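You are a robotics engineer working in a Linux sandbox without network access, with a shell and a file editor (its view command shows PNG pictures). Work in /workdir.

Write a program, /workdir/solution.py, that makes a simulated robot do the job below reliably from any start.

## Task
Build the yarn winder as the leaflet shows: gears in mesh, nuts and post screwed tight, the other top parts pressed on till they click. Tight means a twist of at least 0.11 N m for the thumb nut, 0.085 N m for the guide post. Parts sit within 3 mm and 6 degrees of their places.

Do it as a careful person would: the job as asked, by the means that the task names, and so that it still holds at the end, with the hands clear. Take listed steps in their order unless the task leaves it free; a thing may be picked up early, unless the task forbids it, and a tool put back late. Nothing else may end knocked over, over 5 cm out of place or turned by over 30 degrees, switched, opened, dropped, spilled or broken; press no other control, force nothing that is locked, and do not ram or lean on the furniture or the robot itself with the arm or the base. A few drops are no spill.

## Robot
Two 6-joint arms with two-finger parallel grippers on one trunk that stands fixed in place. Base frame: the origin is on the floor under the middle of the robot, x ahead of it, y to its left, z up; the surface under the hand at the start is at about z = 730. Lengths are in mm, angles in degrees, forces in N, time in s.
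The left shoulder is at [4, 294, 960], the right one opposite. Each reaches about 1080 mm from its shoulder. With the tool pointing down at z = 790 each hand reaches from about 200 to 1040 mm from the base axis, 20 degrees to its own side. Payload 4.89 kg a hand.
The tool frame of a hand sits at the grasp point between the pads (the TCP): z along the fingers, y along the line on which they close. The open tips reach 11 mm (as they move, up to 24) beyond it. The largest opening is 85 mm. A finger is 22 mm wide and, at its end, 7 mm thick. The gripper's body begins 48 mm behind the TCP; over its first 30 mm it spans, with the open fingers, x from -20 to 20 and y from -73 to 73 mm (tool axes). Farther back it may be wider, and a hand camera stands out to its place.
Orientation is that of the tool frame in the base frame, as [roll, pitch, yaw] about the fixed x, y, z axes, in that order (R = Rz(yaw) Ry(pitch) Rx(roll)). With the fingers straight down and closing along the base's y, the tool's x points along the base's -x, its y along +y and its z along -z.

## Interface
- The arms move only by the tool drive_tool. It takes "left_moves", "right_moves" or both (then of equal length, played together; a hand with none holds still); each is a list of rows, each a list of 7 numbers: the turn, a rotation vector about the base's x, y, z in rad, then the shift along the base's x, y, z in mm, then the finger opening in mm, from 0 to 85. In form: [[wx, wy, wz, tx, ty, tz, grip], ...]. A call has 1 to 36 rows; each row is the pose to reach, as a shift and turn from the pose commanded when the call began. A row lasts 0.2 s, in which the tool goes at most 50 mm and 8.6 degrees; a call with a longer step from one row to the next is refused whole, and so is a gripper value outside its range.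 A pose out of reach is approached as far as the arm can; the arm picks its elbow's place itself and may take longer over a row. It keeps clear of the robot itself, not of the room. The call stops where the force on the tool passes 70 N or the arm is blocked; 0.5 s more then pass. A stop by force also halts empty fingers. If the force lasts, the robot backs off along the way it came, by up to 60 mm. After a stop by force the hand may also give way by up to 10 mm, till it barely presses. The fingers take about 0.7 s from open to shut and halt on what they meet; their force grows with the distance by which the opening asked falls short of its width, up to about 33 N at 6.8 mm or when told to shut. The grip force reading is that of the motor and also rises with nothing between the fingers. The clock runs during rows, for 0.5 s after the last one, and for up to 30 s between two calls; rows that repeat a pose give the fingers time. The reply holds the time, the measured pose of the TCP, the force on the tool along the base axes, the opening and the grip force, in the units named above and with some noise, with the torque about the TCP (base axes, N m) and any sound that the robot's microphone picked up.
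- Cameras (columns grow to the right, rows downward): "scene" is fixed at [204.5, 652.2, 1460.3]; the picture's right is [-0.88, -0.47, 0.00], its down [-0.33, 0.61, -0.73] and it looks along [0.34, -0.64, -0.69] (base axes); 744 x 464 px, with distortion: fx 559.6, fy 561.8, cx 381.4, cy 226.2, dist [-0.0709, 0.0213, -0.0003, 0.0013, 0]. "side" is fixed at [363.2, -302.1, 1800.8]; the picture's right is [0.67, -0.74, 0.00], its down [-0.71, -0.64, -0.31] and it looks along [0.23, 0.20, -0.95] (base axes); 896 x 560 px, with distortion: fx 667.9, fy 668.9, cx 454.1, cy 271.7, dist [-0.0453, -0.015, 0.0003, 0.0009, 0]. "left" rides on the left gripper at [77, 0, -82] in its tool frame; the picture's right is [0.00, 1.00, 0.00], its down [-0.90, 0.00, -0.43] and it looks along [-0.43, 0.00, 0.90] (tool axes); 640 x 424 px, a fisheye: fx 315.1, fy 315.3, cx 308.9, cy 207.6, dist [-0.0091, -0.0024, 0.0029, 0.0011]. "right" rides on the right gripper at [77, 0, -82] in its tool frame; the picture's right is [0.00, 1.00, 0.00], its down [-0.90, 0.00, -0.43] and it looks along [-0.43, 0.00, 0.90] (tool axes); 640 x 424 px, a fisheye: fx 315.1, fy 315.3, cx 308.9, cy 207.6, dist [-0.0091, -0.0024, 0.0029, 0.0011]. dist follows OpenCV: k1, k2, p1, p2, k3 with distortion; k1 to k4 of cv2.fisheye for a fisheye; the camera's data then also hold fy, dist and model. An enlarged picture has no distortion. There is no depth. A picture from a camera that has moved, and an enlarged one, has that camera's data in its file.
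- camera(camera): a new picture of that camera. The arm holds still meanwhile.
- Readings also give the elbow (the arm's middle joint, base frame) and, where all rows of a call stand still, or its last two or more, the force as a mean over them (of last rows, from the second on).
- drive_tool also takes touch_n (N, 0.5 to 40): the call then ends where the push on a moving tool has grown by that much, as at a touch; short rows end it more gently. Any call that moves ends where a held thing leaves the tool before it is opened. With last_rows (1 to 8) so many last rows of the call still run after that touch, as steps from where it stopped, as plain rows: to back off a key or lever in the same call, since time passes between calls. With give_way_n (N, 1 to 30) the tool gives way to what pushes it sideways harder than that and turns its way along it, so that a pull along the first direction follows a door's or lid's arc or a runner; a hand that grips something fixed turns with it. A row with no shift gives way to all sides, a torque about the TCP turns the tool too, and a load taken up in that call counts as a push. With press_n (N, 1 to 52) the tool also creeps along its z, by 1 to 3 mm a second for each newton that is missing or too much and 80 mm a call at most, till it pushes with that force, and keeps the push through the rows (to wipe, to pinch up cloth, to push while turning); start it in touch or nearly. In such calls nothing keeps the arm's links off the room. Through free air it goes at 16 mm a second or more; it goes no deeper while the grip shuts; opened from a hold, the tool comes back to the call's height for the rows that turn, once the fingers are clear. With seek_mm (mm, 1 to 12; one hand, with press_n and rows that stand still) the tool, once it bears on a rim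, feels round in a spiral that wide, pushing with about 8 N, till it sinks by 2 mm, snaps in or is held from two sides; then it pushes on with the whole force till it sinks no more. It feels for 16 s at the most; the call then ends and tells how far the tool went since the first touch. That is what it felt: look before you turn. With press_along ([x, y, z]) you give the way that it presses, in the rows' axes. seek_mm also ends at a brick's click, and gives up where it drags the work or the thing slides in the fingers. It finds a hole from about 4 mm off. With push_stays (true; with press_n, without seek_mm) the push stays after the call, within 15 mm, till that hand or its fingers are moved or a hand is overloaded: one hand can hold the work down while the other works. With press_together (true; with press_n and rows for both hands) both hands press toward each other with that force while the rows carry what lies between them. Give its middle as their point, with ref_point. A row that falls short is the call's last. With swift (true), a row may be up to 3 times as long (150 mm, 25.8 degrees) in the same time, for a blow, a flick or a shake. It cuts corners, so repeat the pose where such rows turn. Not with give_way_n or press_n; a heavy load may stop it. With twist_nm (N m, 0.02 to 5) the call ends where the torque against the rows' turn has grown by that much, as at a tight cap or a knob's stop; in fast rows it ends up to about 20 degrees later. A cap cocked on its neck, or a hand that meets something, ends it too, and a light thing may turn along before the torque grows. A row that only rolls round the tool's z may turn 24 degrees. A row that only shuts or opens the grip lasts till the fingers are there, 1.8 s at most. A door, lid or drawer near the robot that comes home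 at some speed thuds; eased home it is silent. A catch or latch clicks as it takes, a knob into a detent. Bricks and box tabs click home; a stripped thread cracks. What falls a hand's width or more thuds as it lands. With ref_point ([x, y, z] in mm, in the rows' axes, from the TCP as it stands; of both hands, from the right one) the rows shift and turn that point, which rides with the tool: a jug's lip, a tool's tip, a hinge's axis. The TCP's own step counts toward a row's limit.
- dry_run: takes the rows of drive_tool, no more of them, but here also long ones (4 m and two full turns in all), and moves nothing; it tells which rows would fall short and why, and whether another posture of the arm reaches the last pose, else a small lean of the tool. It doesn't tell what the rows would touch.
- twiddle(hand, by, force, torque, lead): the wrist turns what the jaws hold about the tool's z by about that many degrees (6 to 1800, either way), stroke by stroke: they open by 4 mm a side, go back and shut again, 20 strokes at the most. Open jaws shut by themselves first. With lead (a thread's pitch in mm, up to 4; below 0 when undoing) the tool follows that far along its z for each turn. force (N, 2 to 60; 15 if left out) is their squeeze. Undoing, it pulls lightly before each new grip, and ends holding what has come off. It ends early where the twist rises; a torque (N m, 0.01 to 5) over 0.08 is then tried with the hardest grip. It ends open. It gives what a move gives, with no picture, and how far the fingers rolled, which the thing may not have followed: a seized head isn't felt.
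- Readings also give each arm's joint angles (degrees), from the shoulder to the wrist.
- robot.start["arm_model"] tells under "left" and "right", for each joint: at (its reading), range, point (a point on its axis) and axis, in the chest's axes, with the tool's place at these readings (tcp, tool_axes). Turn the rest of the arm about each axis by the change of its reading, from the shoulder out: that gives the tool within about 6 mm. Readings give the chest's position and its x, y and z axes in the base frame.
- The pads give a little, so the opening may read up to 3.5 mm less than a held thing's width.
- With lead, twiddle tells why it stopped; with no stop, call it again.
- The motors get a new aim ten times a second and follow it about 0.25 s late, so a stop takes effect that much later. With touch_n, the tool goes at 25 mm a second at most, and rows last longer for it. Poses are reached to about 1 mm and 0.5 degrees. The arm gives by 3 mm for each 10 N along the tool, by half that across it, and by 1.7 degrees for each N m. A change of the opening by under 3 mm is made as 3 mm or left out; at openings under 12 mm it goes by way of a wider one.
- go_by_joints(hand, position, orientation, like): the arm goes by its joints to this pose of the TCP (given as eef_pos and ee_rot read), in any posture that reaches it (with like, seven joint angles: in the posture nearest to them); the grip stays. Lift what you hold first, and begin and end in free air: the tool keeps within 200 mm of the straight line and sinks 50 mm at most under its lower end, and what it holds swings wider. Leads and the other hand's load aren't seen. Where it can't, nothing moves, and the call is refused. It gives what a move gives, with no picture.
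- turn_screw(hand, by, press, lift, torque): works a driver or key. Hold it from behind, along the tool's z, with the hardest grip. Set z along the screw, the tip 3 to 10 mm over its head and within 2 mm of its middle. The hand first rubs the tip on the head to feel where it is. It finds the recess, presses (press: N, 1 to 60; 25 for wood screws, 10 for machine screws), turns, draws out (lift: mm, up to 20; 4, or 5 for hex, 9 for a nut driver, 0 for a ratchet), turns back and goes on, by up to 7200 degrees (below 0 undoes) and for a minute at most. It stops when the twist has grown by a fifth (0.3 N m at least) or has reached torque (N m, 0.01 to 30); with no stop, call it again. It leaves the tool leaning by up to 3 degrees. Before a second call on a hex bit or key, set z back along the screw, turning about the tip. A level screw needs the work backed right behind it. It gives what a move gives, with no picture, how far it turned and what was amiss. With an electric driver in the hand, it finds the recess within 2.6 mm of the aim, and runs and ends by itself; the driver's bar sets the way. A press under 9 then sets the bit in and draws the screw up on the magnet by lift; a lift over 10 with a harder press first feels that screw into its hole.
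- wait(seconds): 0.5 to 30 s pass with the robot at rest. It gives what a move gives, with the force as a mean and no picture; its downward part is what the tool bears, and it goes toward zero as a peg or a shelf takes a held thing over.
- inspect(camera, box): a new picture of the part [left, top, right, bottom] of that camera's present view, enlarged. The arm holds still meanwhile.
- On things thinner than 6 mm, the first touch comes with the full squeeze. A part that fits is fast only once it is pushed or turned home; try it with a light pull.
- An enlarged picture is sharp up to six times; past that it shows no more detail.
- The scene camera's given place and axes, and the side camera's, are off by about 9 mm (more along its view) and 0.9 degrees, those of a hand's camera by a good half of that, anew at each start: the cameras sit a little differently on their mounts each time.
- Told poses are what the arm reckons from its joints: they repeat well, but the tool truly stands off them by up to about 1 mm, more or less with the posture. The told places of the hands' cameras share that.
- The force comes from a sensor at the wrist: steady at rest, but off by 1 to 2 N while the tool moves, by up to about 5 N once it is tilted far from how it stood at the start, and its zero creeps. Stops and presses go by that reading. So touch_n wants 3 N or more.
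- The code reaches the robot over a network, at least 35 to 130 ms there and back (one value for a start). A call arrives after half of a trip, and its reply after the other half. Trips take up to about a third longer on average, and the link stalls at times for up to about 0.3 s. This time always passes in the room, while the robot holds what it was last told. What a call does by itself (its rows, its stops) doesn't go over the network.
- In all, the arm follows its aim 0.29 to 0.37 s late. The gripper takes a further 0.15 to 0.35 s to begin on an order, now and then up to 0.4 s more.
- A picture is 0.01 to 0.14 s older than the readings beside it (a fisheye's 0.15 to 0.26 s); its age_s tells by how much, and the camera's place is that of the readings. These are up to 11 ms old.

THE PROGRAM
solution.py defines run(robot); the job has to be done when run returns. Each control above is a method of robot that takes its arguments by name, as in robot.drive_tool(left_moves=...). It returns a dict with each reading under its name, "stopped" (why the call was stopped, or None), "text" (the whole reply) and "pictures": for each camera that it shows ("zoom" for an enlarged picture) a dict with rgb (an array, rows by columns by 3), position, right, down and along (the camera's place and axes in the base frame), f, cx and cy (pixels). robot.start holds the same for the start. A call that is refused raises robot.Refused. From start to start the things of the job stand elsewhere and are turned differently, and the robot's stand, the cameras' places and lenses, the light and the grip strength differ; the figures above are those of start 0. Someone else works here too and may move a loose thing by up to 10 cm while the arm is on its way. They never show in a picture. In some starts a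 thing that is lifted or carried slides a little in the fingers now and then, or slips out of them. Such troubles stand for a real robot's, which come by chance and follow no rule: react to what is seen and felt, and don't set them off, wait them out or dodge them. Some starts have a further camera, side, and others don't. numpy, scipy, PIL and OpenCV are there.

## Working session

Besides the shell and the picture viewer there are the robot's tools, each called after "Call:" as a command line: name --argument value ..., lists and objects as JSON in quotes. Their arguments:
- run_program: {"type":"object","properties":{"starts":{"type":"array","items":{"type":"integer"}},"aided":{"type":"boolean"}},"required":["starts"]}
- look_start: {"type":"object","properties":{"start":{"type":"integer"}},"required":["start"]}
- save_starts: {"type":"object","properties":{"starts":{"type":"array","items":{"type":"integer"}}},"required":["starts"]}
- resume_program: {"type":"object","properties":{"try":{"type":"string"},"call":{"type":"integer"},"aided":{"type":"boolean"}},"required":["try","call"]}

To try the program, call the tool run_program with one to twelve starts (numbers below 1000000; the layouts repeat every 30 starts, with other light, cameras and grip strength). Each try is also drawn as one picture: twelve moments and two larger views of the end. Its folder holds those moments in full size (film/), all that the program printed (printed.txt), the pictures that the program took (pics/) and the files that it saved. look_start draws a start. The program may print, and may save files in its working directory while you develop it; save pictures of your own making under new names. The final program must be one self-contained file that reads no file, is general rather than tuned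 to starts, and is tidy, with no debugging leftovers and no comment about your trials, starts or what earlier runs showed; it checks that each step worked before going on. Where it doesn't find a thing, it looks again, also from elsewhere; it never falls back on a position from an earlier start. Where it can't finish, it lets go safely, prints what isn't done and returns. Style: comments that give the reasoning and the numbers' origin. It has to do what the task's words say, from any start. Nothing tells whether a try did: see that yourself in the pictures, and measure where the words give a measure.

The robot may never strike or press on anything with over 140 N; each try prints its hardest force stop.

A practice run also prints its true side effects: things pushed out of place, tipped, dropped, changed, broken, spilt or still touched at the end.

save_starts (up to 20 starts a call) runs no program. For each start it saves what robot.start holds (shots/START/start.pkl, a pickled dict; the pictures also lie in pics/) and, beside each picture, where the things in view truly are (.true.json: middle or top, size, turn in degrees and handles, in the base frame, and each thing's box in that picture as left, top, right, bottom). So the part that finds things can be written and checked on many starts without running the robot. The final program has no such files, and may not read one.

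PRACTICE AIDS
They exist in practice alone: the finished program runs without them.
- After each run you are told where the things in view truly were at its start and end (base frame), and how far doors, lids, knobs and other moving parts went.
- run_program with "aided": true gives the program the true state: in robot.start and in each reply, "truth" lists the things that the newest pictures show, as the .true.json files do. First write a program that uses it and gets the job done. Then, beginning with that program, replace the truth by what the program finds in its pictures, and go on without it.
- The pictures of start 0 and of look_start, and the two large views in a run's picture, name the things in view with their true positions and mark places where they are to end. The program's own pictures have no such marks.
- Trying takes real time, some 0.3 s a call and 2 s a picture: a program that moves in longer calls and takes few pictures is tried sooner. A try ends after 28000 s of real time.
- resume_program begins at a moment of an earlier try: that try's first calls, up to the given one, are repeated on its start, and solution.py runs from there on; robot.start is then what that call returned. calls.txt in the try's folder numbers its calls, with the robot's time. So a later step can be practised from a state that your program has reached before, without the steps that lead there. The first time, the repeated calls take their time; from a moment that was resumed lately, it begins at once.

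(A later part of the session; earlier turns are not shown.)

```bash
cd /workdir; cat dev/src/60_survey*
```

```text
# ---------------------------------------------------------------------------------------------
# Finding what lies on the table
# ---------------------------------------------------------------------------------------------
def find_leaflet(view, base):
    """The leaflet's pose, or None: its board is looked for anywhere behind the base."""
    # Its print has bolder edges than its white rim, so only the loss of the table's green counts.
    _, colour, seen = top_view(view, base.p[2] - BASE_THICK, 250, 5.0)
    greenness = cv2.GaussianBlur(view.colour - table_colour(colour[seen]), (0, 0), 1.0)[..., 1:].sum(-1)
    view = copy.copy(view)
    view.edges = np.clip(greenness, 0.02, 0.11)[..., None] * np.float32([2, 2, 2])
    poses = [base @ Pose([x, y, -BASE_THICK], turn(Z, yaw))
             for x in (160, 210, 260) for y in range(-90, 181, 30) for yaw in range(-8, 9, 2)]
    score, pose = search(view, LEAFLET, poses, 28, 3.0)[0]
    return refine(view, LEAFLET, pose, motions([9 * X, 9 * Y], [2 * Z]), 8.0)[0] if score > 0.2 else None


def table_edge(views, base, outward, hidden):
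    """How far from the base's middle the table ends, along one of the base's axes; 800 at the most."""
    reach, run = np.arange(200, 800, 2.0), np.arange(-300, 301, 6.0)
    points = base @ (reach[:, None, None] * outward + run[:, None] * np.cross(Z, outward) - BASE_THICK * Z)
    steps = []
    for view in views:
        colour = cv2.blur(sample(view.edges, view.project(points)), (5, 1))
        seen = view.shows(points, 2) & ~behind(points, view.cam.p, hidden, 10)
        steps.append(np.where(seen[4:] & seen[:-4], np.linalg.norm(colour[4:] - colour[:-4], axis=-1), -1))
    # The edge is the first line out from the base along which nearly everything changes colour.
    lines = np.array([np.percentile(row[row >= 0], 25) if (row >= 0).sum() > 30 else 0 for row in np.hstack(steps)])
    return float(reach[2 + np.argmax(lines > 0.07)]) if lines.max() > 0.07 else 800.0


class Spot:
    """A patch of a picture that isn't the table's colour, as it lies on the table."""

    def __init__(self, view, points, colours):
        self.view = view
        (x, y), size, angle = cv2.minAreaRect(points[:, :2].astype(np.float32))
        self.frame, self.size = Pose([x, y, points[0, 2]], turn(Z, angle)), np.array(size) + 2
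        self.colour = np.median(colours, axis=0)


def mismatch(colour, kind):
    """How unlike a kind's colour this one is, both less the table's; under 1 is alike."""
    # Glare mixes white into a colour, most of all on brass.
    glare = np.linspace(0, 0.7 if kind is NUT else 0.25, 8)[:, None]
    tints = kind.colour + glare * (np.array([0.5, 0.08, 0.05]) - kind.colour)
    return np.linalg.norm((colour[..., None, :] - tints) / [0.55, 0.14, 0.17], axis=-1).min(-1)


def off_table(contrast, slack):
    """Where a colour, less the table's, can't be the table: sun and shade shift that between warm
    and cold, but leave it green."""
    greenness, warmth = contrast[..., 1] + contrast[..., 2], contrast[..., 1] - contrast[..., 2]
    return (np.abs(greenness) > 0.07 * slack) | (np.abs(warmth) > 0.24 * slack)


def find_spots(view, table, hidden, rear, grain=2.0):
    """All spots in a picture, apart from what the `hidden` blocks cover."""
    points, colour, seen = top_view(view, table + 8, grain=grain)
    seen &= ~behind(points, view.cam.p, hidden, 3)
    if seen.sum() < 500:
        return []
    # White that is wider than the cone (60 cm2) is sun on the table, unless it lies among the leaflets.
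    _, labels, sizes, _ = cv2.connectedComponentsWithStats(np.uint8(seen & clipped(colour) & (points[..., 0] < rear)))
    glare = (labels > 0) & (sizes[labels, cv2.CC_STAT_AREA] * grain ** 2 > 7000)
    colour = cv2.GaussianBlur((colour - table_colour(colour[seen])) * ~glare[..., None], (0, 0), 0.8)
    contrast = colour
    for slack in (1.3, 1.0, 1.0):
        odd = seen & off_table(contrast, slack)
        bare = cv2.erode((seen & ~odd).astype(np.float32), np.ones((3, 3)))
        around = cv2.GaussianBlur(np.dstack([colour * bare[..., None], bare]), (0, 0), 24 / grain)
        contrast = colour - around[..., :3] / (around[..., 3:] + 1e-3)
    odd = cv2.morphologyEx(odd.astype(np.uint8), cv2.MORPH_OPEN, np.ones((2, 2)))
    count, labels = cv2.connectedComponents(cv2.morphologyEx(odd, cv2.MORPH_CLOSE, np.ones((3, 3))))
    patches = (labels == label for label in range(1, count))
    return [Spot(view, points[patch], contrast[patch]) for patch in patches if patch.sum() * grain ** 2 > 50]


def rolled(pose, span, count):
    """So many poses, turned about this one's axis by up to half the span either way."""
    return [pose @ Pose([0, 0, 0], turn(Z, a)) for a in (np.arange(count) - count // 2) * span / count]


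def centred(kind, middle, R):
    return Pose(middle - R @ kind.shape.middle, R)


def resting(kind, point, lying, step):
    """The poses that a part can have with its middle over a point of the surface that bears it."""
    if not lying:
        return rolled(Pose(point), kind.period, 12 if kind is EYE else 6 if kind.period < 360 else 1)
    tilt, height = kind.rest
    return [centred(kind, point + height * Z, turn(Z, a) @ turn(Y, tilt))
            for a in np.arange(0, 180 if kind.even else 360, step)]


def settled(kind, pose, point):
    """Of the poses in which a part rests over a point of the table, the one turned most like this."""
    axis, height = np.sign(pose.axis[2]) * Z, kind.height / 2
    if kind.lies(pose):
        axis, height = turn(Z, heading(pose.axis)) @ turn(Y, kind.rest[0]) @ Z, kind.rest[1]
    return centred(kind, point + height * Z, spin(swing(pose.axis, axis)) @ pose.R)


def propose(spot, table, kinds, hidden):
    """What a spot may be: (kind, pose) for each kind and way of resting that has its colour and size."""
    view, found = spot.view, []
    grain = max(0.5, 1 / view.px_per_mm(spot.frame.p))
    for kind in (kind for kind in kinds if mismatch(spot.colour, kind) < 1.4):
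        for lying in (False, True) if kind.rest else (False,):
            height = kind.rest[1] if lying else kind.height / 2
            point = view.on_plane(view.project(spot.frame.p), table + height) - height * Z
            poses = resting(kind, point, lying, 12)
            # The kind's outline, laid on the spot's plane, has to be about as long as the spot.
            outline = view.on_plane(view.project(poses[0] @ kind.surface), spot.frame.p[2])
            length = max(cv2.minAreaRect(outline[:, :2].astype(np.float32))[1])
            if 0.4 < spot.size.max() / length < 1.45:
                reach = 5 + max(0.0, length - spot.size.max()) / 2
                found.append((kind, search(view, kind.shape, poses, reach, grain, hidden)[0][1]))
    return found


def likeness(view, kind, pose, hidden):
    """How well a picture bears out a part in this pose, from 0 to 1; None if it doesn't show the place."""
    middle = pose @ kind.shape.middle
    inside = pose @ (kind.surface * [0.7, 0.7, 0.8] + kind.shape.middle / 5)
    shown = view.shows(inside, 2) & ~behind(inside, view.cam.p, hidden, 0)
    if shown.mean() < 0.7:
        return None
    # The table's colour is taken close by, where it has the same light, but clear of the winder.
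    for gaps in ((15, 35), (80, 130)):
        around = np.vstack([circle(max(kind.radius, kind.height / 2) + gap, 0, 5)[0] for gap in gaps]) + middle
        around = view.on_plane(view.project(around), TABLE)
        around = around[view.shows(around, 2) & ~behind(around, view.cam.p, hidden, 0)]
        if len(around) > 15:
            break
    else:
        return None
    table = table_colour(sample(view.colour, view.project(around)))
    colour = np.median(sample(view.colour, view.project(inside[shown])), axis=0) - table
    edges = search(view, kind.shape, [pose], 2.5, max(0.5, 1 / view.px_per_mm(middle)), hidden)[0][0]
    return edges / (1 + 0.3 * mismatch(colour, kind) ** 3)


def find_crank(view, pose, step):
    """The large gear's pose, turned by a multiple of `step` so that its crank pin is where it is seen."""
    def rating(pin):
        # The pin has edges, and its top is the one bright thing on that circle that isn't red.
        brightness, redness, _ = sample(view.colour, view.project(pin @ circle(1.5, 30, 1)[0])).mean(0)
        return search(view, CRANK_PIN, [pin], 0.4, 0.4)[0][0] + (brightness - redness) / 4

    return max(rolled(pose, 360, 360 // step), key=lambda gear: rating(gear @ Pose(CRANK)))


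def fit_resting(view, kind, point, reach, hidden):
    """(score, exact pose) of a part near a point of the surface that bears it."""
    freedom, results = [3 * X, 3 * Y, 0.3 * Z], []
    for lying in (False, True) if kind.rest else (False,):
        found = search(view, kind.shape, resting(kind, point, lying, 8), reach, 0.7, hidden)
        # A lying part looks much the same end for end, so the best pose of either way is tried.
        reverse = [item for item in found if item[1].axis @ found[0][1].axis < 0]
        for _, pose in found[:1] + reverse[:1]:
            turns = [5 * Z] if lying or len(found) > 1 else []
            if lying:
                # The eye's ring needn't lie level.
                rolls = rolled(pose, 90, 9) if kind is EYE else [pose]
                poses = [roll.turned(turn(Z, yaw), pose @ kind.shape.middle)
                         for roll in rolls for yaw in range(-6, 7, 2)]
                pose = search(view, kind.shape, poses, 4, 0.4, hidden)[0][1]
                turns += [8 * pose.axis] * (kind is EYE)
            # A nut's plain top scores up to 0.12 here, its collar from 0.35 on.
            if not lying and kind is NUT and search(view, COLLAR, [pose], 1.2, 0.3, hidden)[0][0] > 0.23:
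                pose = flipped(kind, pose)
            pose, support = refine(view, kind.shape, pose, motions(freedom, turns), 1.5, hidden)
            score = likeness(view, kind, pose, hidden)
            results.append((support, support if score is None else score, pose))
    _, score, pose = max(results, key=lambda item: item[0] + item[1])
    # The teeth leave the large gear's turn open by multiples of 12 degrees.
    return score, find_crank(view, pose, 12) if kind is LARGE else pose


def fit_held(view, kind, pose):
    """The pose of a part between the pads, last known as `pose`, and the share of contour seen."""
    x, y, z = view.tool.R.T
    middle = pose @ kind.shape.middle
    twist = [3 * pose.axis] if kind.period < 360 else []

    def fitted(poses):
        found = search(view, kind.shape, poses, 2.0, 0.4)[0][1]
        if kind.period < 360:
            found = search(view, kind.shape, rolled(found, min(kind.period, 64), 15), 2.5, 0.3)[0][1]
        return refine(view, kind.shape, found, motions([0.5 * x, 0.5 * y, 0.5 * z], [y] + twist), 0.6)

    # Mostly it sits as it did. Else its weight has drawn it down or swung it about the line between the pads.
    best, support = fitted([pose])
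    rating = support + 0.05
    for drops in ((0, 2, 4), (6, 8, 10, 12)):
        slid, seen = fitted([pose.turned(turn(y, tilt), middle) + -drop * Z
                             for drop in drops for tilt in range(-20, 21, 4)])
        shift = slid @ kind.shape.middle - middle
        # A shift along the line of sight hardly shows, so a flaw of the model can feign it.
        doubt = 0.015 * abs(shift @ unit(middle - view.cam.p))
        print("   same", round(support, 2), "slid", round(seen, 2), (shift @ view.tool.R).round(1), round(doubt, 2))  # dev
        if seen - doubt > rating:
            best, support, rating = slid, seen, seen - doubt
    return best, support


def fit_mounted(view, kind, seated, rise, hidden):
    """The pose of a part on its pin, up to `rise` over its seat, and the share of contour seen."""
    twist = [3 * Z] if kind.period < 360 else []
    poses = [pose + height * Z for height in np.arange(-1, rise)
             for pose in rolled(seated, min(kind.period, 40), 9 if twist else 1)]
    # The pin sets the part's place to 0.5 mm, so the slant of the view tells its height.
    pose = search(view, kind.shape, poses, 0.3, 0.3, hidden)[0][1]
    pose = Pose([*seated.p[:2], pose.p[2]], pose.R)
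    return refine(view, kind.shape, pose, motions([0.2 * X, 0.2 * Y, 2 * Z], twist), 0.8, hidden)


def colour_hull(views, kind, base, hidden):
    """The likeliest middles of a part on or by the winder: where all views show its colour."""
    axes = [np.arange(low, high, 4.0) for low, high in zip([*BASE_LOW - 40, -16], [*BASE_HIGH + 40, 110])]
    points = base @ np.stack(np.meshgrid(*axes, indexing="ij"), -1)
    hits, looks = np.zeros((2, *points.shape[:3]))
    for view in views:
        _, colour, shown = top_view(view, base.p[2] - BASE_THICK, 300, 6.0)
        contrast = cv2.GaussianBlur(view.colour - table_colour(colour[shown]), (0, 0), 1.2)
        alike = (mismatch(contrast, kind) < 1.3) & off_table(contrast, 1.0)
        seen = view.shows(points) & ~behind(points, view.cam.p, hidden, 0)
        hits += seen * sample(alike.astype(np.float32), view.project(points))
        looks += seen
    hull = gaussian_filter((hits / (looks + 1)) ** 3, max(kind.radius, kind.height / 2) / 8)
    peaks = hull == maximum_filter(hull, 7)
    peaks &= hull > hull.max() / 8
    return points[peaks][np.argsort(-hull[peaks])[:8]]


def borne_out(views, kind, pose, hidden):
    """A part's likeness over those of the views that show its place from above; None if none does."""
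    scores = [likeness(view, kind, pose, hidden) for view in views if unit(view.cam.p - pose.p)[2] > 0.6]
    scores = [score for score in scores if score is not None]
    return sum(scores) / (len(scores) + 0.3) if scores else None


def triangulate(views, kind, pose, reach, hidden):
    """The pose shifted to where the rays meet along which the views see the part."""
    weights, pulls = 0.01 * np.eye(3), np.zeros(3)
    for view in views:
        score, seen = search(view, kind.shape, [pose], reach, 1.0, hidden)[0]
        ray = unit(seen @ kind.shape.middle - view.cam.p)
        across = score ** 3 * (np.eye(3) - np.outer(ray, ray))
        weights, pulls = weights + 10 * across, pulls + 10 * across @ (seen.p - pose.p)
    return pose + np.linalg.solve(weights, pulls)


def fit_perched(views, kind, base, hidden):
    """(score, pose) of a part that has dropped onto the winder, where it may lean any way."""
    def rating(pose):
        return borne_out(views, kind, pose, hidden) or 0

    turns = [turn(Z, a) @ turn(Y, tilt) for tilt in range(0, 181 if kind is NUT else 121 if kind.rest else 61, 15)
             for a in np.linspace(0, 360, 1 + int(24 * np.sin(np.radians(tilt))), False)]
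    count, found = 4 if kind.period < 360 else 1, []
    for middle in colour_hull(views, kind, base, hidden):
        poses = [pose for R in turns for pose in rolled(centred(kind, middle, R), kind.period, count)]
        for view in [view for view in views if likeness(view, kind, poses[0], hidden) is not None][:3]:
            found += [triangulate(views, kind, pose, 8, hidden)
                      for _, pose in search(view, kind.shape, poses, 6 + kind.height / 6, 1.0)[:2]]
    results = [(0.0, base)]
    for pose in sorted(found, key=rating)[-4:]:
        for reach in (5, 2.5):
            for view in views:
                pose = refine(view, kind.shape, pose, motions(np.eye(3), 3 * np.eye(3)), 2.0, hidden)[0]
            pose = triangulate(views, kind, pose, reach, hidden)
        results.append((rating(pose), pose))
    score, pose = max(results, key=lambda item: item[0])
    return score, find_crank(views[0], pose, 12) if kind is LARGE and score else pose


def flipped(kind, pose):
    """The pose of the part end for end in the same place."""
    return pose @ Pose(kind.height * Z, turn(X, 180))


def twins(kind, pose, step):
    """The poses, turned about its axis, in which a part looks as in this one; a round one's by `step`."""
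    return rolled(pose, 360, 1 if kind is LARGE else round(360 / (kind.period % 360 or step)))


class Thing:
    """One part of the kit."""
    mounted = False
    perched = False     # it has dropped onto the winder
    tried = False       # an even part has been tried on its pin, so that its top end is known

    def __init__(self, kind, pose):
        self.kind, self.pose = kind, pose

    @property
    def middle(self):
        return self.pose @ self.kind.shape.middle

    @property
    def upright(self):
        return self.pose.axis[2] > 0.9

    @property
    def lying(self):
        return self.kind.lies(self.pose)

    def balls(self):
        points = self.pose @ self.kind.surface
        return np.c_[points, np.zeros(len(points))]

    def blocks(self):
        blocks = [column(self.pose, *cylinder) for cylinder in self.kind.bulk]
        if self.kind is LARGE:
            blocks.append(column(self.pose @ Pose(CRANK), 4, 10, 30))
        return blocks


KIT_REACH = 470     # the kit lies about this near its base; other kits farther off have like parts


class Bench:
    """What is known of the table and the things on it."""

    def __init__(self, base, leaflet, right, near):
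        self.base, self.table = base, base.p[2] - BASE_THICK
        self.things, self.strangers = [], []
        self.neighbours = []        # strangers that lay beyond the kit's reach from the first
        self.winder = [block(base, [*BASE_LOW, -BASE_THICK], [*BASE_HIGH, 0])]
        self.pins = [column(base @ Pose(tip * [1, 1, 0]), 4, 0, tip[2])
                     for name, tip in PINS.items() if name != "crank pin"]
        # The leaflet's stand is loose, so it gets 6 mm more all round for the error of its fit.
        wide = BOARD_WIDE / 2 + 6
        self.row = (base.inv() @ leaflet.p)[0]
        rear = self.row + FOOT_DEEP + 10
        self.room = [block(leaflet @ BOARD, [-6, -wide, -6], [40, wide, BOARD_LONG + 6]),
                     block(leaflet, [0, -wide, 0], [FOOT_DEEP + 6, wide, 8]),
                     block(leaflet, [130, -wide, 0], [FOOT_DEEP + 6, wide, 230]),
                     # Beyond the table's right edge and behind the leaflet there may be walls.
                     block(base, [-2000, -2000, -800], [2000, -right, 2000]),
                     block(base, [rear, -2000, -800], [2000, 2000, 2000])]
        self.floor = block(base, [-2000, -2000, -40], [10 - near, 2000, -8])
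        self.limits = np.array([-near, -right]), np.array([rear, 2000])

    def fixed(self):
        """Blocks for the base with all that is on it."""
        mounted = [row for thing in self.things if thing.mounted for row in thing.blocks()]
        return self.winder + self.pins + mounted

    def obstacles(self, *apart):
        loose = [row for thing in self.things if thing not in apart for row in thing.blocks()]
        return self.winder + self.pins + loose + self.room + self.strangers

    def loose(self, kind):
        return [thing for thing in self.things if thing.kind is kind and not thing.mounted]

    def missing(self, kind):
        return kind.count - sum(thing.kind is kind for thing in self.things)

    def take_stock(self, views):
        """Match the spots in these views with the parts that are still missing; gives the spots."""
        wanted = {kind: self.missing(kind) for kind in KINDS}
        hidden, ranked = self.fixed() + self.room, []
        spots = [spot for view in views
                 for spot in find_spots(view, self.table, hidden + [self.floor], self.base.p[0] + self.row)]
        for spot in spots:
            for kind, pose in propose(spot, self.table, [kind for kind in KINDS if wanted[kind]], hidden):
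                if any(other.kind is kind and np.linalg.norm(other.pose.p - pose.p) < 3 for _, other in ranked):
                    continue
                # One picture can mislead (glare whitens brass, a slant view lays a tall part down).
                score = borne_out(views, kind, pose, hidden) or 0
                far = max(0.0, np.linalg.norm(pose.p - self.base.p) - KIT_REACH)
                ranked.append((score - far / 300, Thing(kind, pose)))
        # Large parts come first among equals, as a detail of one can look like a small part.
        for score, thing in sorted(ranked, key=lambda item: -item[0] * item[1].kind.height ** 0.1):
            taken = [row for other in self.things for row in other.blocks()] + self.strangers
            if score > 0.15 and wanted[thing.kind] and clearance(thing.balls(), taken) > 0 \
                    and all(clearance(other.balls(), thing.blocks()) > 0 for other in self.things):
                self.things.append(thing)
                wanted[thing.kind] -= 1
        return spots

    def revise(self, views):
        """Strike the loose parts that these views show to be gone, and take stock anew."""
        for thing in [thing for thing in self.things if not thing.mounted and not thing.perched]:
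            score = borne_out(views, thing.kind, thing.pose, self.fixed() + self.room)
            if score is not None and score < 0.15:
                print("struck", thing.kind.name, round(score, 2), TRUTH(thing.kind, thing.pose))  # dev
                self.things.remove(thing)
        self.take_stock(views)

    def start_over(self, views):
        """Forget what lies on the table, take stock, and keep the spots that are left as obstacles."""
        self.things = [thing for thing in self.things if thing.mounted or thing.perched]
        self.strangers = list(self.neighbours)
        spots = self.take_stock(views)
        known = [row for thing in self.things for row in thing.blocks()]
        for spot in spots:
            if spot.size.min() > 13 and not behind(spot.frame.p[None], spot.view.cam.p, known, 6)[0]:
                # Strange things are low, but for those in a row with the leaflet: other leaflets.
                tall = (self.base.inv() @ spot.frame.p)[0] > self.row + 20 and spot.size.max() > 90
                half = spot.size / 2
                self.strangers.append(block(spot.frame, [*-half, -8], [*half, 280 if tall else 35]))
        self.neighbours = self.neighbours or [row for row in self.strangers
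                                              if np.linalg.norm(row[:3] - self.base.p) > KIT_REACH + 30]
```

```bash
cd /workdir; cat dev/src/70_plan*
```

```text
# ---------------------------------------------------------------------------------------------
# Planning: where the hand takes a part, where it sets it down, and the way between
# ---------------------------------------------------------------------------------------------
PAD = 11.0          # half the width of a finger
SKIM = 1.6          # the fingertips stay this far over the table, whose height is known to 1 mm
BACK = 50.0         # the hand draws back this far from a part that it has set down
HOVER = 65.0        # the hand looks at a part from this far short of it


Way = collections.namedtuple("Way", "about pitch shift endwise deep", defaults=(0, False, False))


class Grasp:
    """A hold on a part. The hand is turned `about` the part's axis, pitched off that axis and
    shifted along its own x; `endwise` puts the pads on the two ends of a lying part, and `deep`
    takes an upright one at its foot."""

    def __init__(self, kind, pose, way, slack, table):
        upright, self.way = not kind.lies(pose), way
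        if upright:
            frame, (self.width, height) = pose, kind.grip
            if pose.axis[2] < 0:
                frame, height = flipped(kind, pose), 2
            elif way.deep:
                height = 2.5
            if kind not in (LARGE, EYE):
                # Turns count from the base's edges, so that some hold runs right along them.
                frame = frame @ Pose([0, 0, 0], turn(Z, -heading(frame.R[:, 0])))
        elif way.endwise:
            frame, self.width, height = pose @ Pose(kind.shape.middle, turn(X, 90)), kind.height, 0
        else:
            # The part's roll about its own axis is of no account.
            frame = Pose(pose.p, turn(Z, heading(pose.axis)) @ turn(Y, angle_between(pose.axis, Z)))
            height = kind.side
        R = frame.R @ turn(Z, way.about) @ turn(Y, way.pitch) @ DOWN
        tip = frame @ (height * Z) + way.shift * R[:, 0]
        sine, cosine = abs(np.sin(np.radians(way.pitch))), abs(np.cos(np.radians(way.pitch)))
        if not upright and not way.endwise:
            crossing = height + way.shift / (R[:, 0] @ pose.axis)
            self.width = 2 * kind.shape.radius_at(crossing + np.linspace(-PAD, PAD, 23) / sine).max()
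        self.opening = min(self.width + slack, 85)
        # How much lower than their middle the slanting fingertips (7 mm thick) end.
        dip = PAD * abs(R[2, 0]) + (self.opening / 2 + 7) * abs(R[2, 1])
        if upright:
            # A slanting pad meets a low part with its lower corner.
            inward = min(1.0, abs(way.pitch) / 50) * PAD * R[:, 0] * np.sign(R[2, 0])
            tip, self.sound = tip + inward * [1, 1, 0] + dip * Z, True
        else:
            # As deep as the table allows, or 8 mm past the axis; the pads must reach past it.
            rise = (tip - frame.p - (tip - frame.p) @ frame.axis * frame.axis)[2]
            depth = min((tip[2] - table - SKIM - dip) / -R[2, 2], 8 + rise / -R[2, 2] + 11 * cosine)
            tip = tip + depth * R[:, 2]
            self.sound = depth * sine - rise + PAD * cosine > 2.5 and self.width > 15
        self.tool = Pose(tip - fingertip(self.width) * R[:, 2], R)
        self.hold = self.tool.inv() @ pose

    @property
    def hover(self):
        return self.tool + -HOVER * self.tool.axis


class Planner:
    """Collision checks for one arm, with the parts in `apart` taken off the table."""

    def __init__(self, bench, arm, *apart):
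        self.bench, self.arm, self.table = bench, arm, arm.table
        # The idle arm is parked by the time that this one comes near.
        self.blocks, self.known = np.array(bench.obstacles(*apart) + robot_body(arm.side)), {}

    def gap(self, tool, opening, load=None):
        """Room left round the hand, its load and the arm; below 0 if the pose can't be had."""
        arm = posture(self.arm.side, tool)
        if arm is None:
            return -np.inf
        hand = placed(tool, hand_balls(round(opening)))
        forearm = arm[1][-10:-1]
        # By dry_run the arm stops where the hand comes within 20 mm of its own forearm.
        folded = (cdist(hand[:, :3], forearm[:, :3]) - hand[:, 3:] - forearm[:, 3]).min() < 25
        if folded or (hand[:, 2] - hand[:, 3]).min() < self.table + SKIM - 0.7:
            return -np.inf
        if load is not None:
            hand = np.vstack([hand, placed(tool, load)])
        links = min(clearance(arm[1], self.blocks), (arm[1][:, 2] - arm[1][:, 3]).min() - self.table)
        return min(clearance(hand, self.blocks), links - 5)

    def cost(self, poses, opening):
        """What speaks against working in these poses: little room, a wound-up wrist, a long reach."""
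        room = np.inf
        for pose in poses:
            room = min(room, self.gap(pose, opening))
            if room < 1.5:
                return np.inf
        roll = posture(self.arm.side, poses[0])[0]
        reach = np.linalg.norm((poses[0].p - SHOULDER * [1, self.arm.side, 1])[:2])
        return 12 / min(room, 20) + (roll / 140) ** 4 + abs(roll) / 500 + (reach / 900) ** 4

    def grasps(self, kind, pose, ways):
        """The feasible ones of these ways as (cost, grasp), the best first."""
        found, lowest = [], (pose @ kind.surface)[:, 2].min()
        for way in ways:
            for slack, penalty in ((14, 0), (8, 1.5), (5, 4)):
                grasp = Grasp(kind, pose, way, slack, lowest if lowest > self.table + 5 else self.table)
                halfway = grasp.tool + -20 * grasp.tool.axis
                cost = self.cost([grasp.tool, halfway, grasp.hover], grasp.opening) if grasp.sound else np.inf
                if cost < np.inf:
                    found.append((cost + penalty + 8 * abs(grasp.tool.R[2, 1]) + abs(way.shift) / 8, grasp))
                    break
        return sorted(found, key=lambda item: item[0])

    def setting_down(self, grasp, pose):
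        """The cost of leaving a part, held so, on the table in this pose."""
        tool = pose @ grasp.hold.inv()
        # Fingertips that reach lower than the part touch first, and it drops the last few mm.
        hand = placed(tool, hand_balls(round(grasp.opening)))
        tool = tool + np.clip(self.table + SKIM - (hand[:, 2] - hand[:, 3]).min(), 1, 7) * Z
        clear = tool + -BACK * tool.axis
        turning = np.linalg.norm(tool.R - grasp.tool.R) / 10
        return self.cost([tool, tool + 25 * Z, clear, clear + 60 * Z], grasp.opening) + turning

    def detours(self, start, goal):
        """Corners of ways to try: the straight one, then ever higher and wider ones, then random ones."""
        yield [goal]
        shoulder, top = SHOULDER * [1, self.arm.side, 1], max(start.p[2], goal.p[2])
        for rise, back in sorted(itertools.product((0, 15, 35, 60, 100, 150, 220), (0, 70, 160, 280)), key=sum):
            lifted = [Pose([*pose.p[:2], top + rise], pose.R) for pose in (start, goal)]
            drawn = [pose + back * unit((shoulder - pose.p) * [1, 1, 0]) for pose in lifted]
            # At arm's length the hand can only rise as it draws back.
            lifted = [pose if posture(self.arm.side, pose) else None for pose in lifted]
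            yield [pose for pose in (lifted[0], *(drawn if back else ()), lifted[1], goal) if pose]
        chance = np.random.default_rng(0)
        for _ in range(120):
            out = [pose + (chance.normal(25 * Z, 25) - chance.uniform(0, 90) * pose.axis) for pose in (start, goal)]
            middle = Pose(chance.normal((start.p + goal.p + shoulder) / 3 + 40 * Z, 70),
                          turn(Z, lean_and_yaw((start, goal)[chance.integers(2)].R)[1]) @ DOWN)
            if all(posture(self.arm.side, pose) for pose in (*out, middle)):
                yield [out[0], middle, out[1], goal]

    def route(self, start, goal, opening, load=None):
        """Corners of the lowest free way to the goal; None if there is none.

        A low way keeps a part's fall short if it slips."""
        ends = [(self.gap(pose, opening, load), pose.p) for pose in (start, goal)]
        # 12 mm of room allow for cut corners; near the ends there needn't be more than they have.
        for room, growth in ((12, 0.15), (8, 0.05), (4, 0.02)):
            for corners in self.detours(start, goal):
                poses = [pose for a, b in zip([start] + corners, corners)
                         for pose in glide(self.arm.side, a, b, 12, 6)]
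                poses = [pose for first in range(7) for pose in poses[first::7]]      # a coarse pass first
                if all(self.gap(pose, opening, load) >= min(room, *(
                        max(gap, -3) - 1 + growth * np.linalg.norm(pose.p - p) for gap, p in ends)) for pose in poses):
                    return corners
        return None

    def free_places(self, near):
        """Bare places on the table in front of the base, the roomy ones near that point first."""
        base, low = self.bench.base, self.bench.limits[0]
        places = [base @ [x, y, -BASE_THICK] for x in np.arange(-125, low[0] + 90, -40) for y in range(-280, 400, 40)]
        rated = []
        for place in places:
            place[2] = self.table
            room = clearance(np.r_[place + 10 * Z, 0][None], self.blocks)
            if room > 55:
                rated.append((np.linalg.norm(place - near) - 4 * min(room, 95), place))
        return [place for _, place in sorted(rated, key=lambda item: item[0])]


def ways_to_hold(thing, purpose):
    """Lists of ways to "mount", "stand", "lay" or just "shift" a part, the plain ones first."""
    kind = thing.kind
    if not thing.lying:
        # No finger may come down on the crank pin or on the eye's ring.
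        turns = [about for about in range(0, 360, 15) if kind not in (LARGE, EYE)
                 or abs(wrap(about - 90 * (kind is EYE), 180)) <= 45]
        if purpose != "shift":
            return [[Way(about, 58 if purpose == "lay" else 0) for about in turns]]
        # The usual hold takes only a nut's top 6 mm, too little where its height is unsure.
        return [[Way(*way, deep=kind is NUT) for way in itertools.product(turns, (0, 14, -14, 26, -26, 38), shifts)]
                for shifts in ([0], [-5, 5])]
    if purpose == "stand":
        # The hand leans 32 degrees to the part's top end and ends 58 degrees the other way, camera
        # uppermost: that shares the quarter turn so that neither camera nor body meets the table.
        return [[Way(180, 58)]]

    def ways(rolls, shifts, endwise=False):
        return [Way(about + roll, sign * pitch, sign * shift, endwise) for about, sign in ((180, 1), (0, -1))
                for roll in rolls for pitch in (90, 76, 104, 62, 118, 50, 130) for shift in shifts]

    ends = kind.side - np.array([3, kind.height - 5])
    return [ways([0], [0]), ways([11, -11, 20, -20], [0]) + ways([0, 11, -11], [*ends, *-ends])
            + (ways([0, 8, -8], [0, -5, 5], True) if kind.height < 83 else [])]
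```

```bash
cd /workdir; sed -n 1,330p dev/src/80_build.py
```

```text
# ---------------------------------------------------------------------------------------------
# The job
# ---------------------------------------------------------------------------------------------
class Step:
    """One part's place on the base; heights are those of its underside over the base's top.

    seat: where it is home. entry: where it meets its pin, by default that pin's tip.
    rest: how far over the seat its thread or catch stops it. short: how far over it the hand stops.
    yaw: its turn, where that matters. torque: for a screwed part. click: for a pressed one."""

    def __init__(self, kind, pin, seat, entry=None, rest=0, short=0, yaw=0, torque=None, click=False):
        self.kind, self.pin, self.place = kind, pin, np.r_[PINS[pin][:2], seat]
        self.length = (entry or PINS[pin][2]) - seat        # of its way down the pin
        self.rest, self.short, self.yaw, self.torque, self.click = rest + short, short, yaw, torque, click
        self.name = f"{kind.name} on the {pin}"

    def poses(self, base):
        """All the poses of the part that are right."""
        return twins(self.kind, base @ Pose(self.place, turn(Z, self.yaw)), 15)


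# The leaflet's steps in its order. It shows the crank pointing outward, which puts a tooth of the
# large gear on the line of the axles; the middle gear then needs a gap there, and the small a tooth.
# The seats follow from the parts' heights and from the shoulders on the axles.
STEPS = [Step(SPACER, "right axle", 0), Step(SPACER, "middle axle", 0),
         Step(SPACER, "tall axle", 0, short=9),         # the palm would meet the axle's tip
         Step(SMALL, "tall axle", 10, yaw=-90), Step(MIDDLE, "middle axle", 10, yaw=-80),
         Step(LARGE, "right axle", 10, yaw=-90),
         Step(NUT, "middle axle", 33.3, rest=6, torque=0.11), Step(NUT, "right axle", 33.3, rest=6, torque=0.11),
         Step(PLATTER, "tall axle", 50, rest=2, click=True),
         Step(NUT, "tall axle", 67.5, rest=6, torque=0.11),
         Step(POST, "front stud", 0, rest=4, torque=0.085),
         Step(SPOOL, "rear pin", 0, rest=3, click=True),
         Step(EYE, "front stud", 71, 81, rest=3, yaw=90, click=True),
         Step(CONE, "tall axle", 54, 80, rest=3, click=True),
         Step(HANDLE, "crank pin", 20, rest=3, click=True)]

# Where the survey's pictures are taken from: the tool's place in the base's frame, and its pitch.
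STATIONS = {"left": [(-190, 50, 15), (-190, 310, 15), (60, 340, 0)],
            "right": [(-190, -260, 15), (60, -280, 0), (60, 10, 0)]}
ATTEMPTS = 12       # setbacks that one step may meet before the job is given up
UNREADABLE = ValueError, IndexError, cv2.error      # what a fit raises if a picture shows too little


class Builder:
    def __init__(self, robot):
        self.arms = [Arm(robot, "left"), Arm(robot, "right")]
        self.bench = None
        self.lost = []          # parts that have gone from where they were last known
        self.chance = np.random.default_rng(0)
        self.spread = 0.0       # how far the places to look from are varied, once a look has failed

    def other(self, arm):
        return self.arms[arm is self.arms[0]]

    def planner(self, arm, *apart):
        return Planner(self.bench, arm, *apart, arm.held)

    # -- Moving ---------------------------------------------------------------------------------
    def park(self, arm):
        if np.linalg.norm(arm.tool.p - arm.park.p) > 5:
            self.travel(arm, arm.park)

    def may_go(self, arm, pose):
        return self.planner(arm).gap(pose, 85) > 10 if self.bench else posture(arm.side, pose)

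    def travel(self, arm, goal):
        """Move the hand to a pose by a free way. Before the survey all poses lie high over the table."""
        corners = [goal]
        if self.bench:
            load = placed(arm.hold, Thing(arm.held.kind, Pose([0, 0, 0])).balls()) if arm.held else None
            corners = self.planner(arm).route(arm.tool, goal, arm.opening, load)
        if corners is None:
            raise Setback("there is no free way for the hand")
        if arm.move(*corners):
            raise Setback(f"the hand was stopped on its way: {arm.reply['stopped']}")

    def go(self, arm, goal):
        self.park(self.other(arm))
        self.travel(arm, goal)

    def effort(self, arm, pose):
        """What it costs to get there, and after setbacks a random share, so that other ways get tried."""
        effort = np.linalg.norm(arm.tool.p - pose.p) / 1000 + np.linalg.norm(arm.tool.R - pose.R) / 10
        return effort + self.chance.uniform(0, self.spread / 40)

    # -- Getting to know the bench --------------------------------------------------------------
    def elsewhere(self):
        """A shift for a place to look from: aside, back or up, never toward the leaflet."""
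        x, y, z = self.chance.uniform(-1, 1, 3) * self.spread
        return np.array([-abs(x), y, abs(z) / 2])

    def find_winder(self):
        """The base's rough pose, from where the left hand is or else from places along the table."""
        arm = self.arms[0]
        for y in (None, -100, 100, -250, 250):
            if y is not None:
                self.go(arm, Pose([520, y, 1080] + self.elsewhere(), turn(Y, 15) @ DOWN))
            base = find_base(arm.look())
            if base:
                return base
        raise Setback("the winder's base isn't to be seen")

    def views_of_base(self, arm, base):
        centre, views = base @ [-15, 10, 0], []
        inward = unit((SHOULDER * [1, arm.side, 1] - centre) * [1, 1, 0])
        for yaw, pitch, distance, shift in CALIBRATION:
            aim = centre + shift * Y + self.elsewhere() / 2
            poses = [aimed(aim + back * inward, distance, yaw, pitch) for back in (0, 40, 80, 120)]
            for pose in [pose for pose in poses if self.may_go(arm, pose)][:1]:
                self.go(arm, pose)
                views.append(arm.look(centre, 175))
        return views

    def calibrate(self, arm, base):
        views = self.views_of_base(arm, base)
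        mount, base, scatter, count = solve_mount(views, base)
        print("cal", arm.name, (CAMERA.inv() @ mount).p.round(1), base.p.round(1), round(heading(base.R[:, 0]), 2), round(scatter, 2), count)  # dev
        if scatter > 0.5 or count < 14:
            raise Setback(f"the {arm.name} camera's pictures of the base don't agree")
        arm.mount, arm.base = mount, base

    def overview(self, arm):
        views = []
        for x, y, pitch in STATIONS[arm.name]:
            place = arm.base @ [x, y, 290] + self.elsewhere()
            poses = [Pose(place - back * X, turn(Y, pitch - back / 10) @ DOWN) for back in (0, 50, 100, 150)]
            for pose in [pose for pose in poses if self.may_go(arm, pose)][:1]:
                self.go(arm, pose)
                views.append(arm.look())
        return views

    def survey(self):
        """Calibrate both cameras on the base, and find the leaflet, the table's edges and the parts."""
        base, views = self.find_winder(), []
        for arm in self.arms:
            if arm.base is None:
                self.calibrate(arm, base)
            views += self.overview(arm)
        base = self.arms[0].base
        leaflet = find_leaflet(views[-1], base) or find_leaflet(views[0], base)
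        if leaflet is None:
            raise Setback("the leaflet isn't to be seen")
        unbounded = Bench(base, leaflet, 2000, 2000)
        edges = [table_edge(views, base, way, unbounded.room[:3] + unbounded.winder) for way in (-Y, -X)]
        self.bench = Bench(base, leaflet, *edges)
        self.bench.start_over(views)
        print("stock", edges, [k.name for k in KINDS if self.bench.missing(k)], [(t.kind.name, t.middle.round().tolist(), bool(t.upright)) for t in self.bench.things])  # dev

    def viewpoint(self, point, distance):
        """Bring an open hand to where its camera looks down on a point; gives the arm."""
        options, screens = [], self.bench.room + self.bench.fixed()
        for arm in self.arms:
            planner = self.planner(arm)
            for yaw, pitch in itertools.product(range(-150, 181, 30), (20, 5, -10, -22)):
                pose = aimed(point, distance, yaw, pitch)
                if not behind(point[None] + 5 * Z, (pose @ CAMERA).p, screens, 8)[0]:
                    cost = planner.cost([pose], 85) + abs(pitch - 20) / 25 + self.effort(arm, pose)
                    options.append((cost, arm, pose))
        cost, arm, pose = min(options, key=lambda item: item[0], default=(np.inf, None, None))
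        if cost == np.inf:
            raise Setback("there is no place to look from")
        self.go(arm, pose)
        if arm.asked < 85:
            arm.jaws(85)
        return arm

    def lose(self, thing, why):
        """Strike a part from the stock, so that it will be looked for."""
        self.bench.things.remove(thing)
        self.lost.append(thing)
        raise Setback(f"the {thing.kind.name} {why}")

    def locate(self, arm, thing):
        """Measure a loose part from where the hand is."""
        if thing.perched:
            return
        kind, before = thing.kind, thing.pose
        view = arm.look(thing.middle, max(kind.radius, kind.height / 2) + 24)
        hidden = self.bench.fixed() + self.bench.room
        score, pose = fit_resting(view, kind, np.r_[thing.middle[:2], arm.table], 14, hidden)
        print("locate", kind.name, arm.name, (pose @ kind.shape.middle).round(1), round(score, 2), TRUTH(kind, pose))  # dev
        if kind.even and pose.axis @ before.axis < 0:
            pose = flipped(kind, pose)
        # A faint fit will do where it only confirms what an earlier look has shown.
        same = np.linalg.norm(pose.p - before.p) < 5 and angle_between(pose.axis, before.axis) < 8
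        if score < (0.2 if same else 0.3):
            DEBUG(view, kind.shape, pose, "lost")  # dev
            self.lose(thing, "isn't where it was")
        thing.pose = min(twins(kind, pose, 1), key=lambda twin: np.linalg.norm(twin.R - before.R))
        change, sight = thing.middle - before @ kind.shape.middle, unit(thing.middle - view.cam.p) * [1, 1, 0]
        if thing.lying and np.linalg.norm(change) < 5:
            # The more a view slants, the less it tells of distance: there the earlier look stands.
            thing.pose = thing.pose + -(change @ sight) * sight

    def look_for(self, kind, near):
        """Find a part again: round the place where it was, all over the table, and on the winder."""
        bench = self.bench

        def nearby():
            with contextlib.suppress(Setback):
                bench.revise([self.viewpoint(np.r_[near[:2], bench.table + 110], 240).look()])

        def all_over():
            bench.start_over([view for arm in self.arms for view in self.overview(arm)])

        def on_winder():
            arm = self.arms[int(self.spread / 25 + (near[1] < bench.base.p[1])) % 2]
            views = self.views_of_base(arm, arm.base)
            known = [row for thing in bench.loose(kind) for row in thing.blocks()]
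            score, pose = fit_perched(views, kind, arm.base, bench.fixed() + known)
            PERCHED(self, arm, views, kind, score, pose)  # dev
            if score > 0.3:
                # Taken a little too high, it keeps the fingertips off what it rests on.
                thing = Thing(kind, pose + 1.5 * Z)
                thing.perched = clearance(thing.balls(), bench.fixed()) < 6
                bench.things.append(thing)
            bench.revise(views)

        for arm in self.arms:
            arm.jaws(85)
        over_winder = clearance(np.r_[near[:2], bench.table, 0][None], bench.winder) < 40
        for look in (on_winder, nearby, all_over) if over_winder else (nearby, all_over, on_winder):
            if bench.missing(kind):
                look()
        print("looked for", kind.name, [k.name for k in KINDS if self.bench.missing(k)], [t.middle.round().tolist() for t in self.bench.things if t.kind is kind])  # dev

    # -- Choosing what to do with a part --------------------------------------------------------
    def seating(self, planner, step, hold, width):
        """The cheapest (cost, pose of the part) in which a hand that holds it so can seat it."""
        options = []
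        for pose in step.poses(planner.arm.base):
            tool = pose @ hold.inv()
            key = round(heading(tool.R[:, 0]) / 3)
            if key not in planner.known:
                rises = np.linspace(step.short, step.length + 8, 4)
                planner.known[key] = planner.cost([tool + rise * Z for rise in rises], width + 10)
            options.append((planner.known[key], pose))
        return min(options, key=lambda item: item[0])

    def plan_mount(self, thing, step):
        """(cost, arm, grasp, pose) to put an upright part straight on its place, or None."""
        options = []
        for arm in self.arms:
            planner = self.planner(arm, thing)
            for cost, grasp in planner.grasps(thing.kind, thing.pose, ways_to_hold(thing, "mount")[0]):
                more, pose = self.seating(planner, step, grasp.hold, grasp.width)
                turning = np.linalg.norm((pose @ grasp.hold.inv()).R - grasp.tool.R) / 10
                options.append((cost + more + turning + self.effort(arm, grasp.hover), arm, grasp, pose))
        return min((o for o in options if o[0] < np.inf), key=lambda item: item[0], default=None)

    def plan_move(self, thing, purpose, useful):
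        """(cost, arm, grasp, pose) to set a part down where `useful` says that it can go on from."""
        def unturned(grasp, place):
            tipped = thing.pose.turned(turn(grasp.tool.R[:, 1], -90 if purpose == "lay" else 0))
            return Pose(place) if purpose == "stand" else settled(thing.kind, tipped, place)

        ends = [thing.pose]
        if purpose == "stand" and thing.kind.even and not thing.tried:
            ends.append(flipped(thing.kind, thing.pose))
        for ways in ways_to_hold(thing, purpose):
            options = []
            for arm, pose in itertools.product(self.arms, ends):
                planner = self.planner(arm, thing)
                options += [(cost + 3 * (grasp.tool.axis[2] + 1) + self.effort(arm, grasp.hover), planner, grasp)
                            for cost, grasp in planner.grasps(thing.kind, pose, ways)]
            for cost, planner, grasp in sorted(options, key=lambda item: item[0])[:6]:
                for place in planner.free_places((thing.middle + self.bench.base.p) / 2)[:12]:
                    targets = [unturned(grasp, place).turned(turn(Z, yaw), place) for yaw in range(0, 360, 20)]
                    rated = [(planner.setting_down(grasp, target), target) for target in targets]
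                    for more, target in sorted(rated, key=lambda item: item[0])[:8]:
                        if more < 6 and useful(target):
                            return cost + more, planner.arm, grasp, target
        return None

    def plan(self, thing, step):
        """The next move that brings a part nearer to its place: its purpose, arm, grasp and goal.

        An upright part is mounted, a lying one is first stood up on the table, and one that stands
        on its head is first laid down. If it can't be taken for that, it is shifted to a better place."""
        def from_there(planning):
            def useful(pose):
                now, thing.pose = thing.pose, pose
                plan = planning()
                thing.pose = now
                return plan is not None and plan[0] < 7
            return useful

        def mount():
            return self.plan_mount(thing, step)

        def stand():
            return self.plan_move(thing, "stand", from_there(mount))

        def lay():
            return self.plan_move(thing, "lay", from_there(stand))

        purpose, direct = ("mount", mount) if thing.upright else ("stand", stand) if thing.lying else ("lay", lay)
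        plan = None if thing.perched else direct()
        if plan is None:
            purpose, plan = "shift", self.plan_move(thing, "shift", lambda pose: thing.perched or from_there(direct)(pose))
        if plan is None:
            if self.spread > 50:
                # What has seemed to be in the way for so long may be a mere patch of light.
                self.bench.strangers = list(self.bench.neighbours)
            self.lose(thing, "can't be taken where it lies")
        return purpose, *plan[1:]

    # -- Handling -------------------------------------------------------------------------------
    def approach(self, thing, step):
        """Bring a hand to just short of a part and measure the part from there; gives the plan."""
        if (thing.lying or not thing.kind.even) and not thing.perched:
            self.locate(self.viewpoint(thing.middle, 215), thing)
        for _ in range(3):
            purpose, arm, planned, goal = self.plan(thing, step)
            print("plan", purpose, arm.name, tuple(planned.way), round(planned.opening), goal.p.round())  # dev
            thing.pose = expected = planned.tool @ planned.hold
            arm.jaws(planned.opening)
            self.go(arm, planned.hover)
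            self.locate(arm, thing)
            if angle_between(thing.pose.axis, expected.axis) > 20:
                continue
            for _, grasp in self.planner(arm, thing).grasps(thing.kind, thing.pose, [planned.way]):
                if np.linalg.norm(grasp.tool.p - planned.tool.p) < 8 and np.linalg.norm(grasp.tool.R - planned.tool.R) < 0.3:
                    return purpose, arm, grasp, goal
        raise Setback(f"the {thing.kind.name} isn't seen the same way twice")

    def pick_up(self, arm, thing, grasp):
        if arm.asked != grasp.opening:
            arm.jaws(grasp.opening)
```

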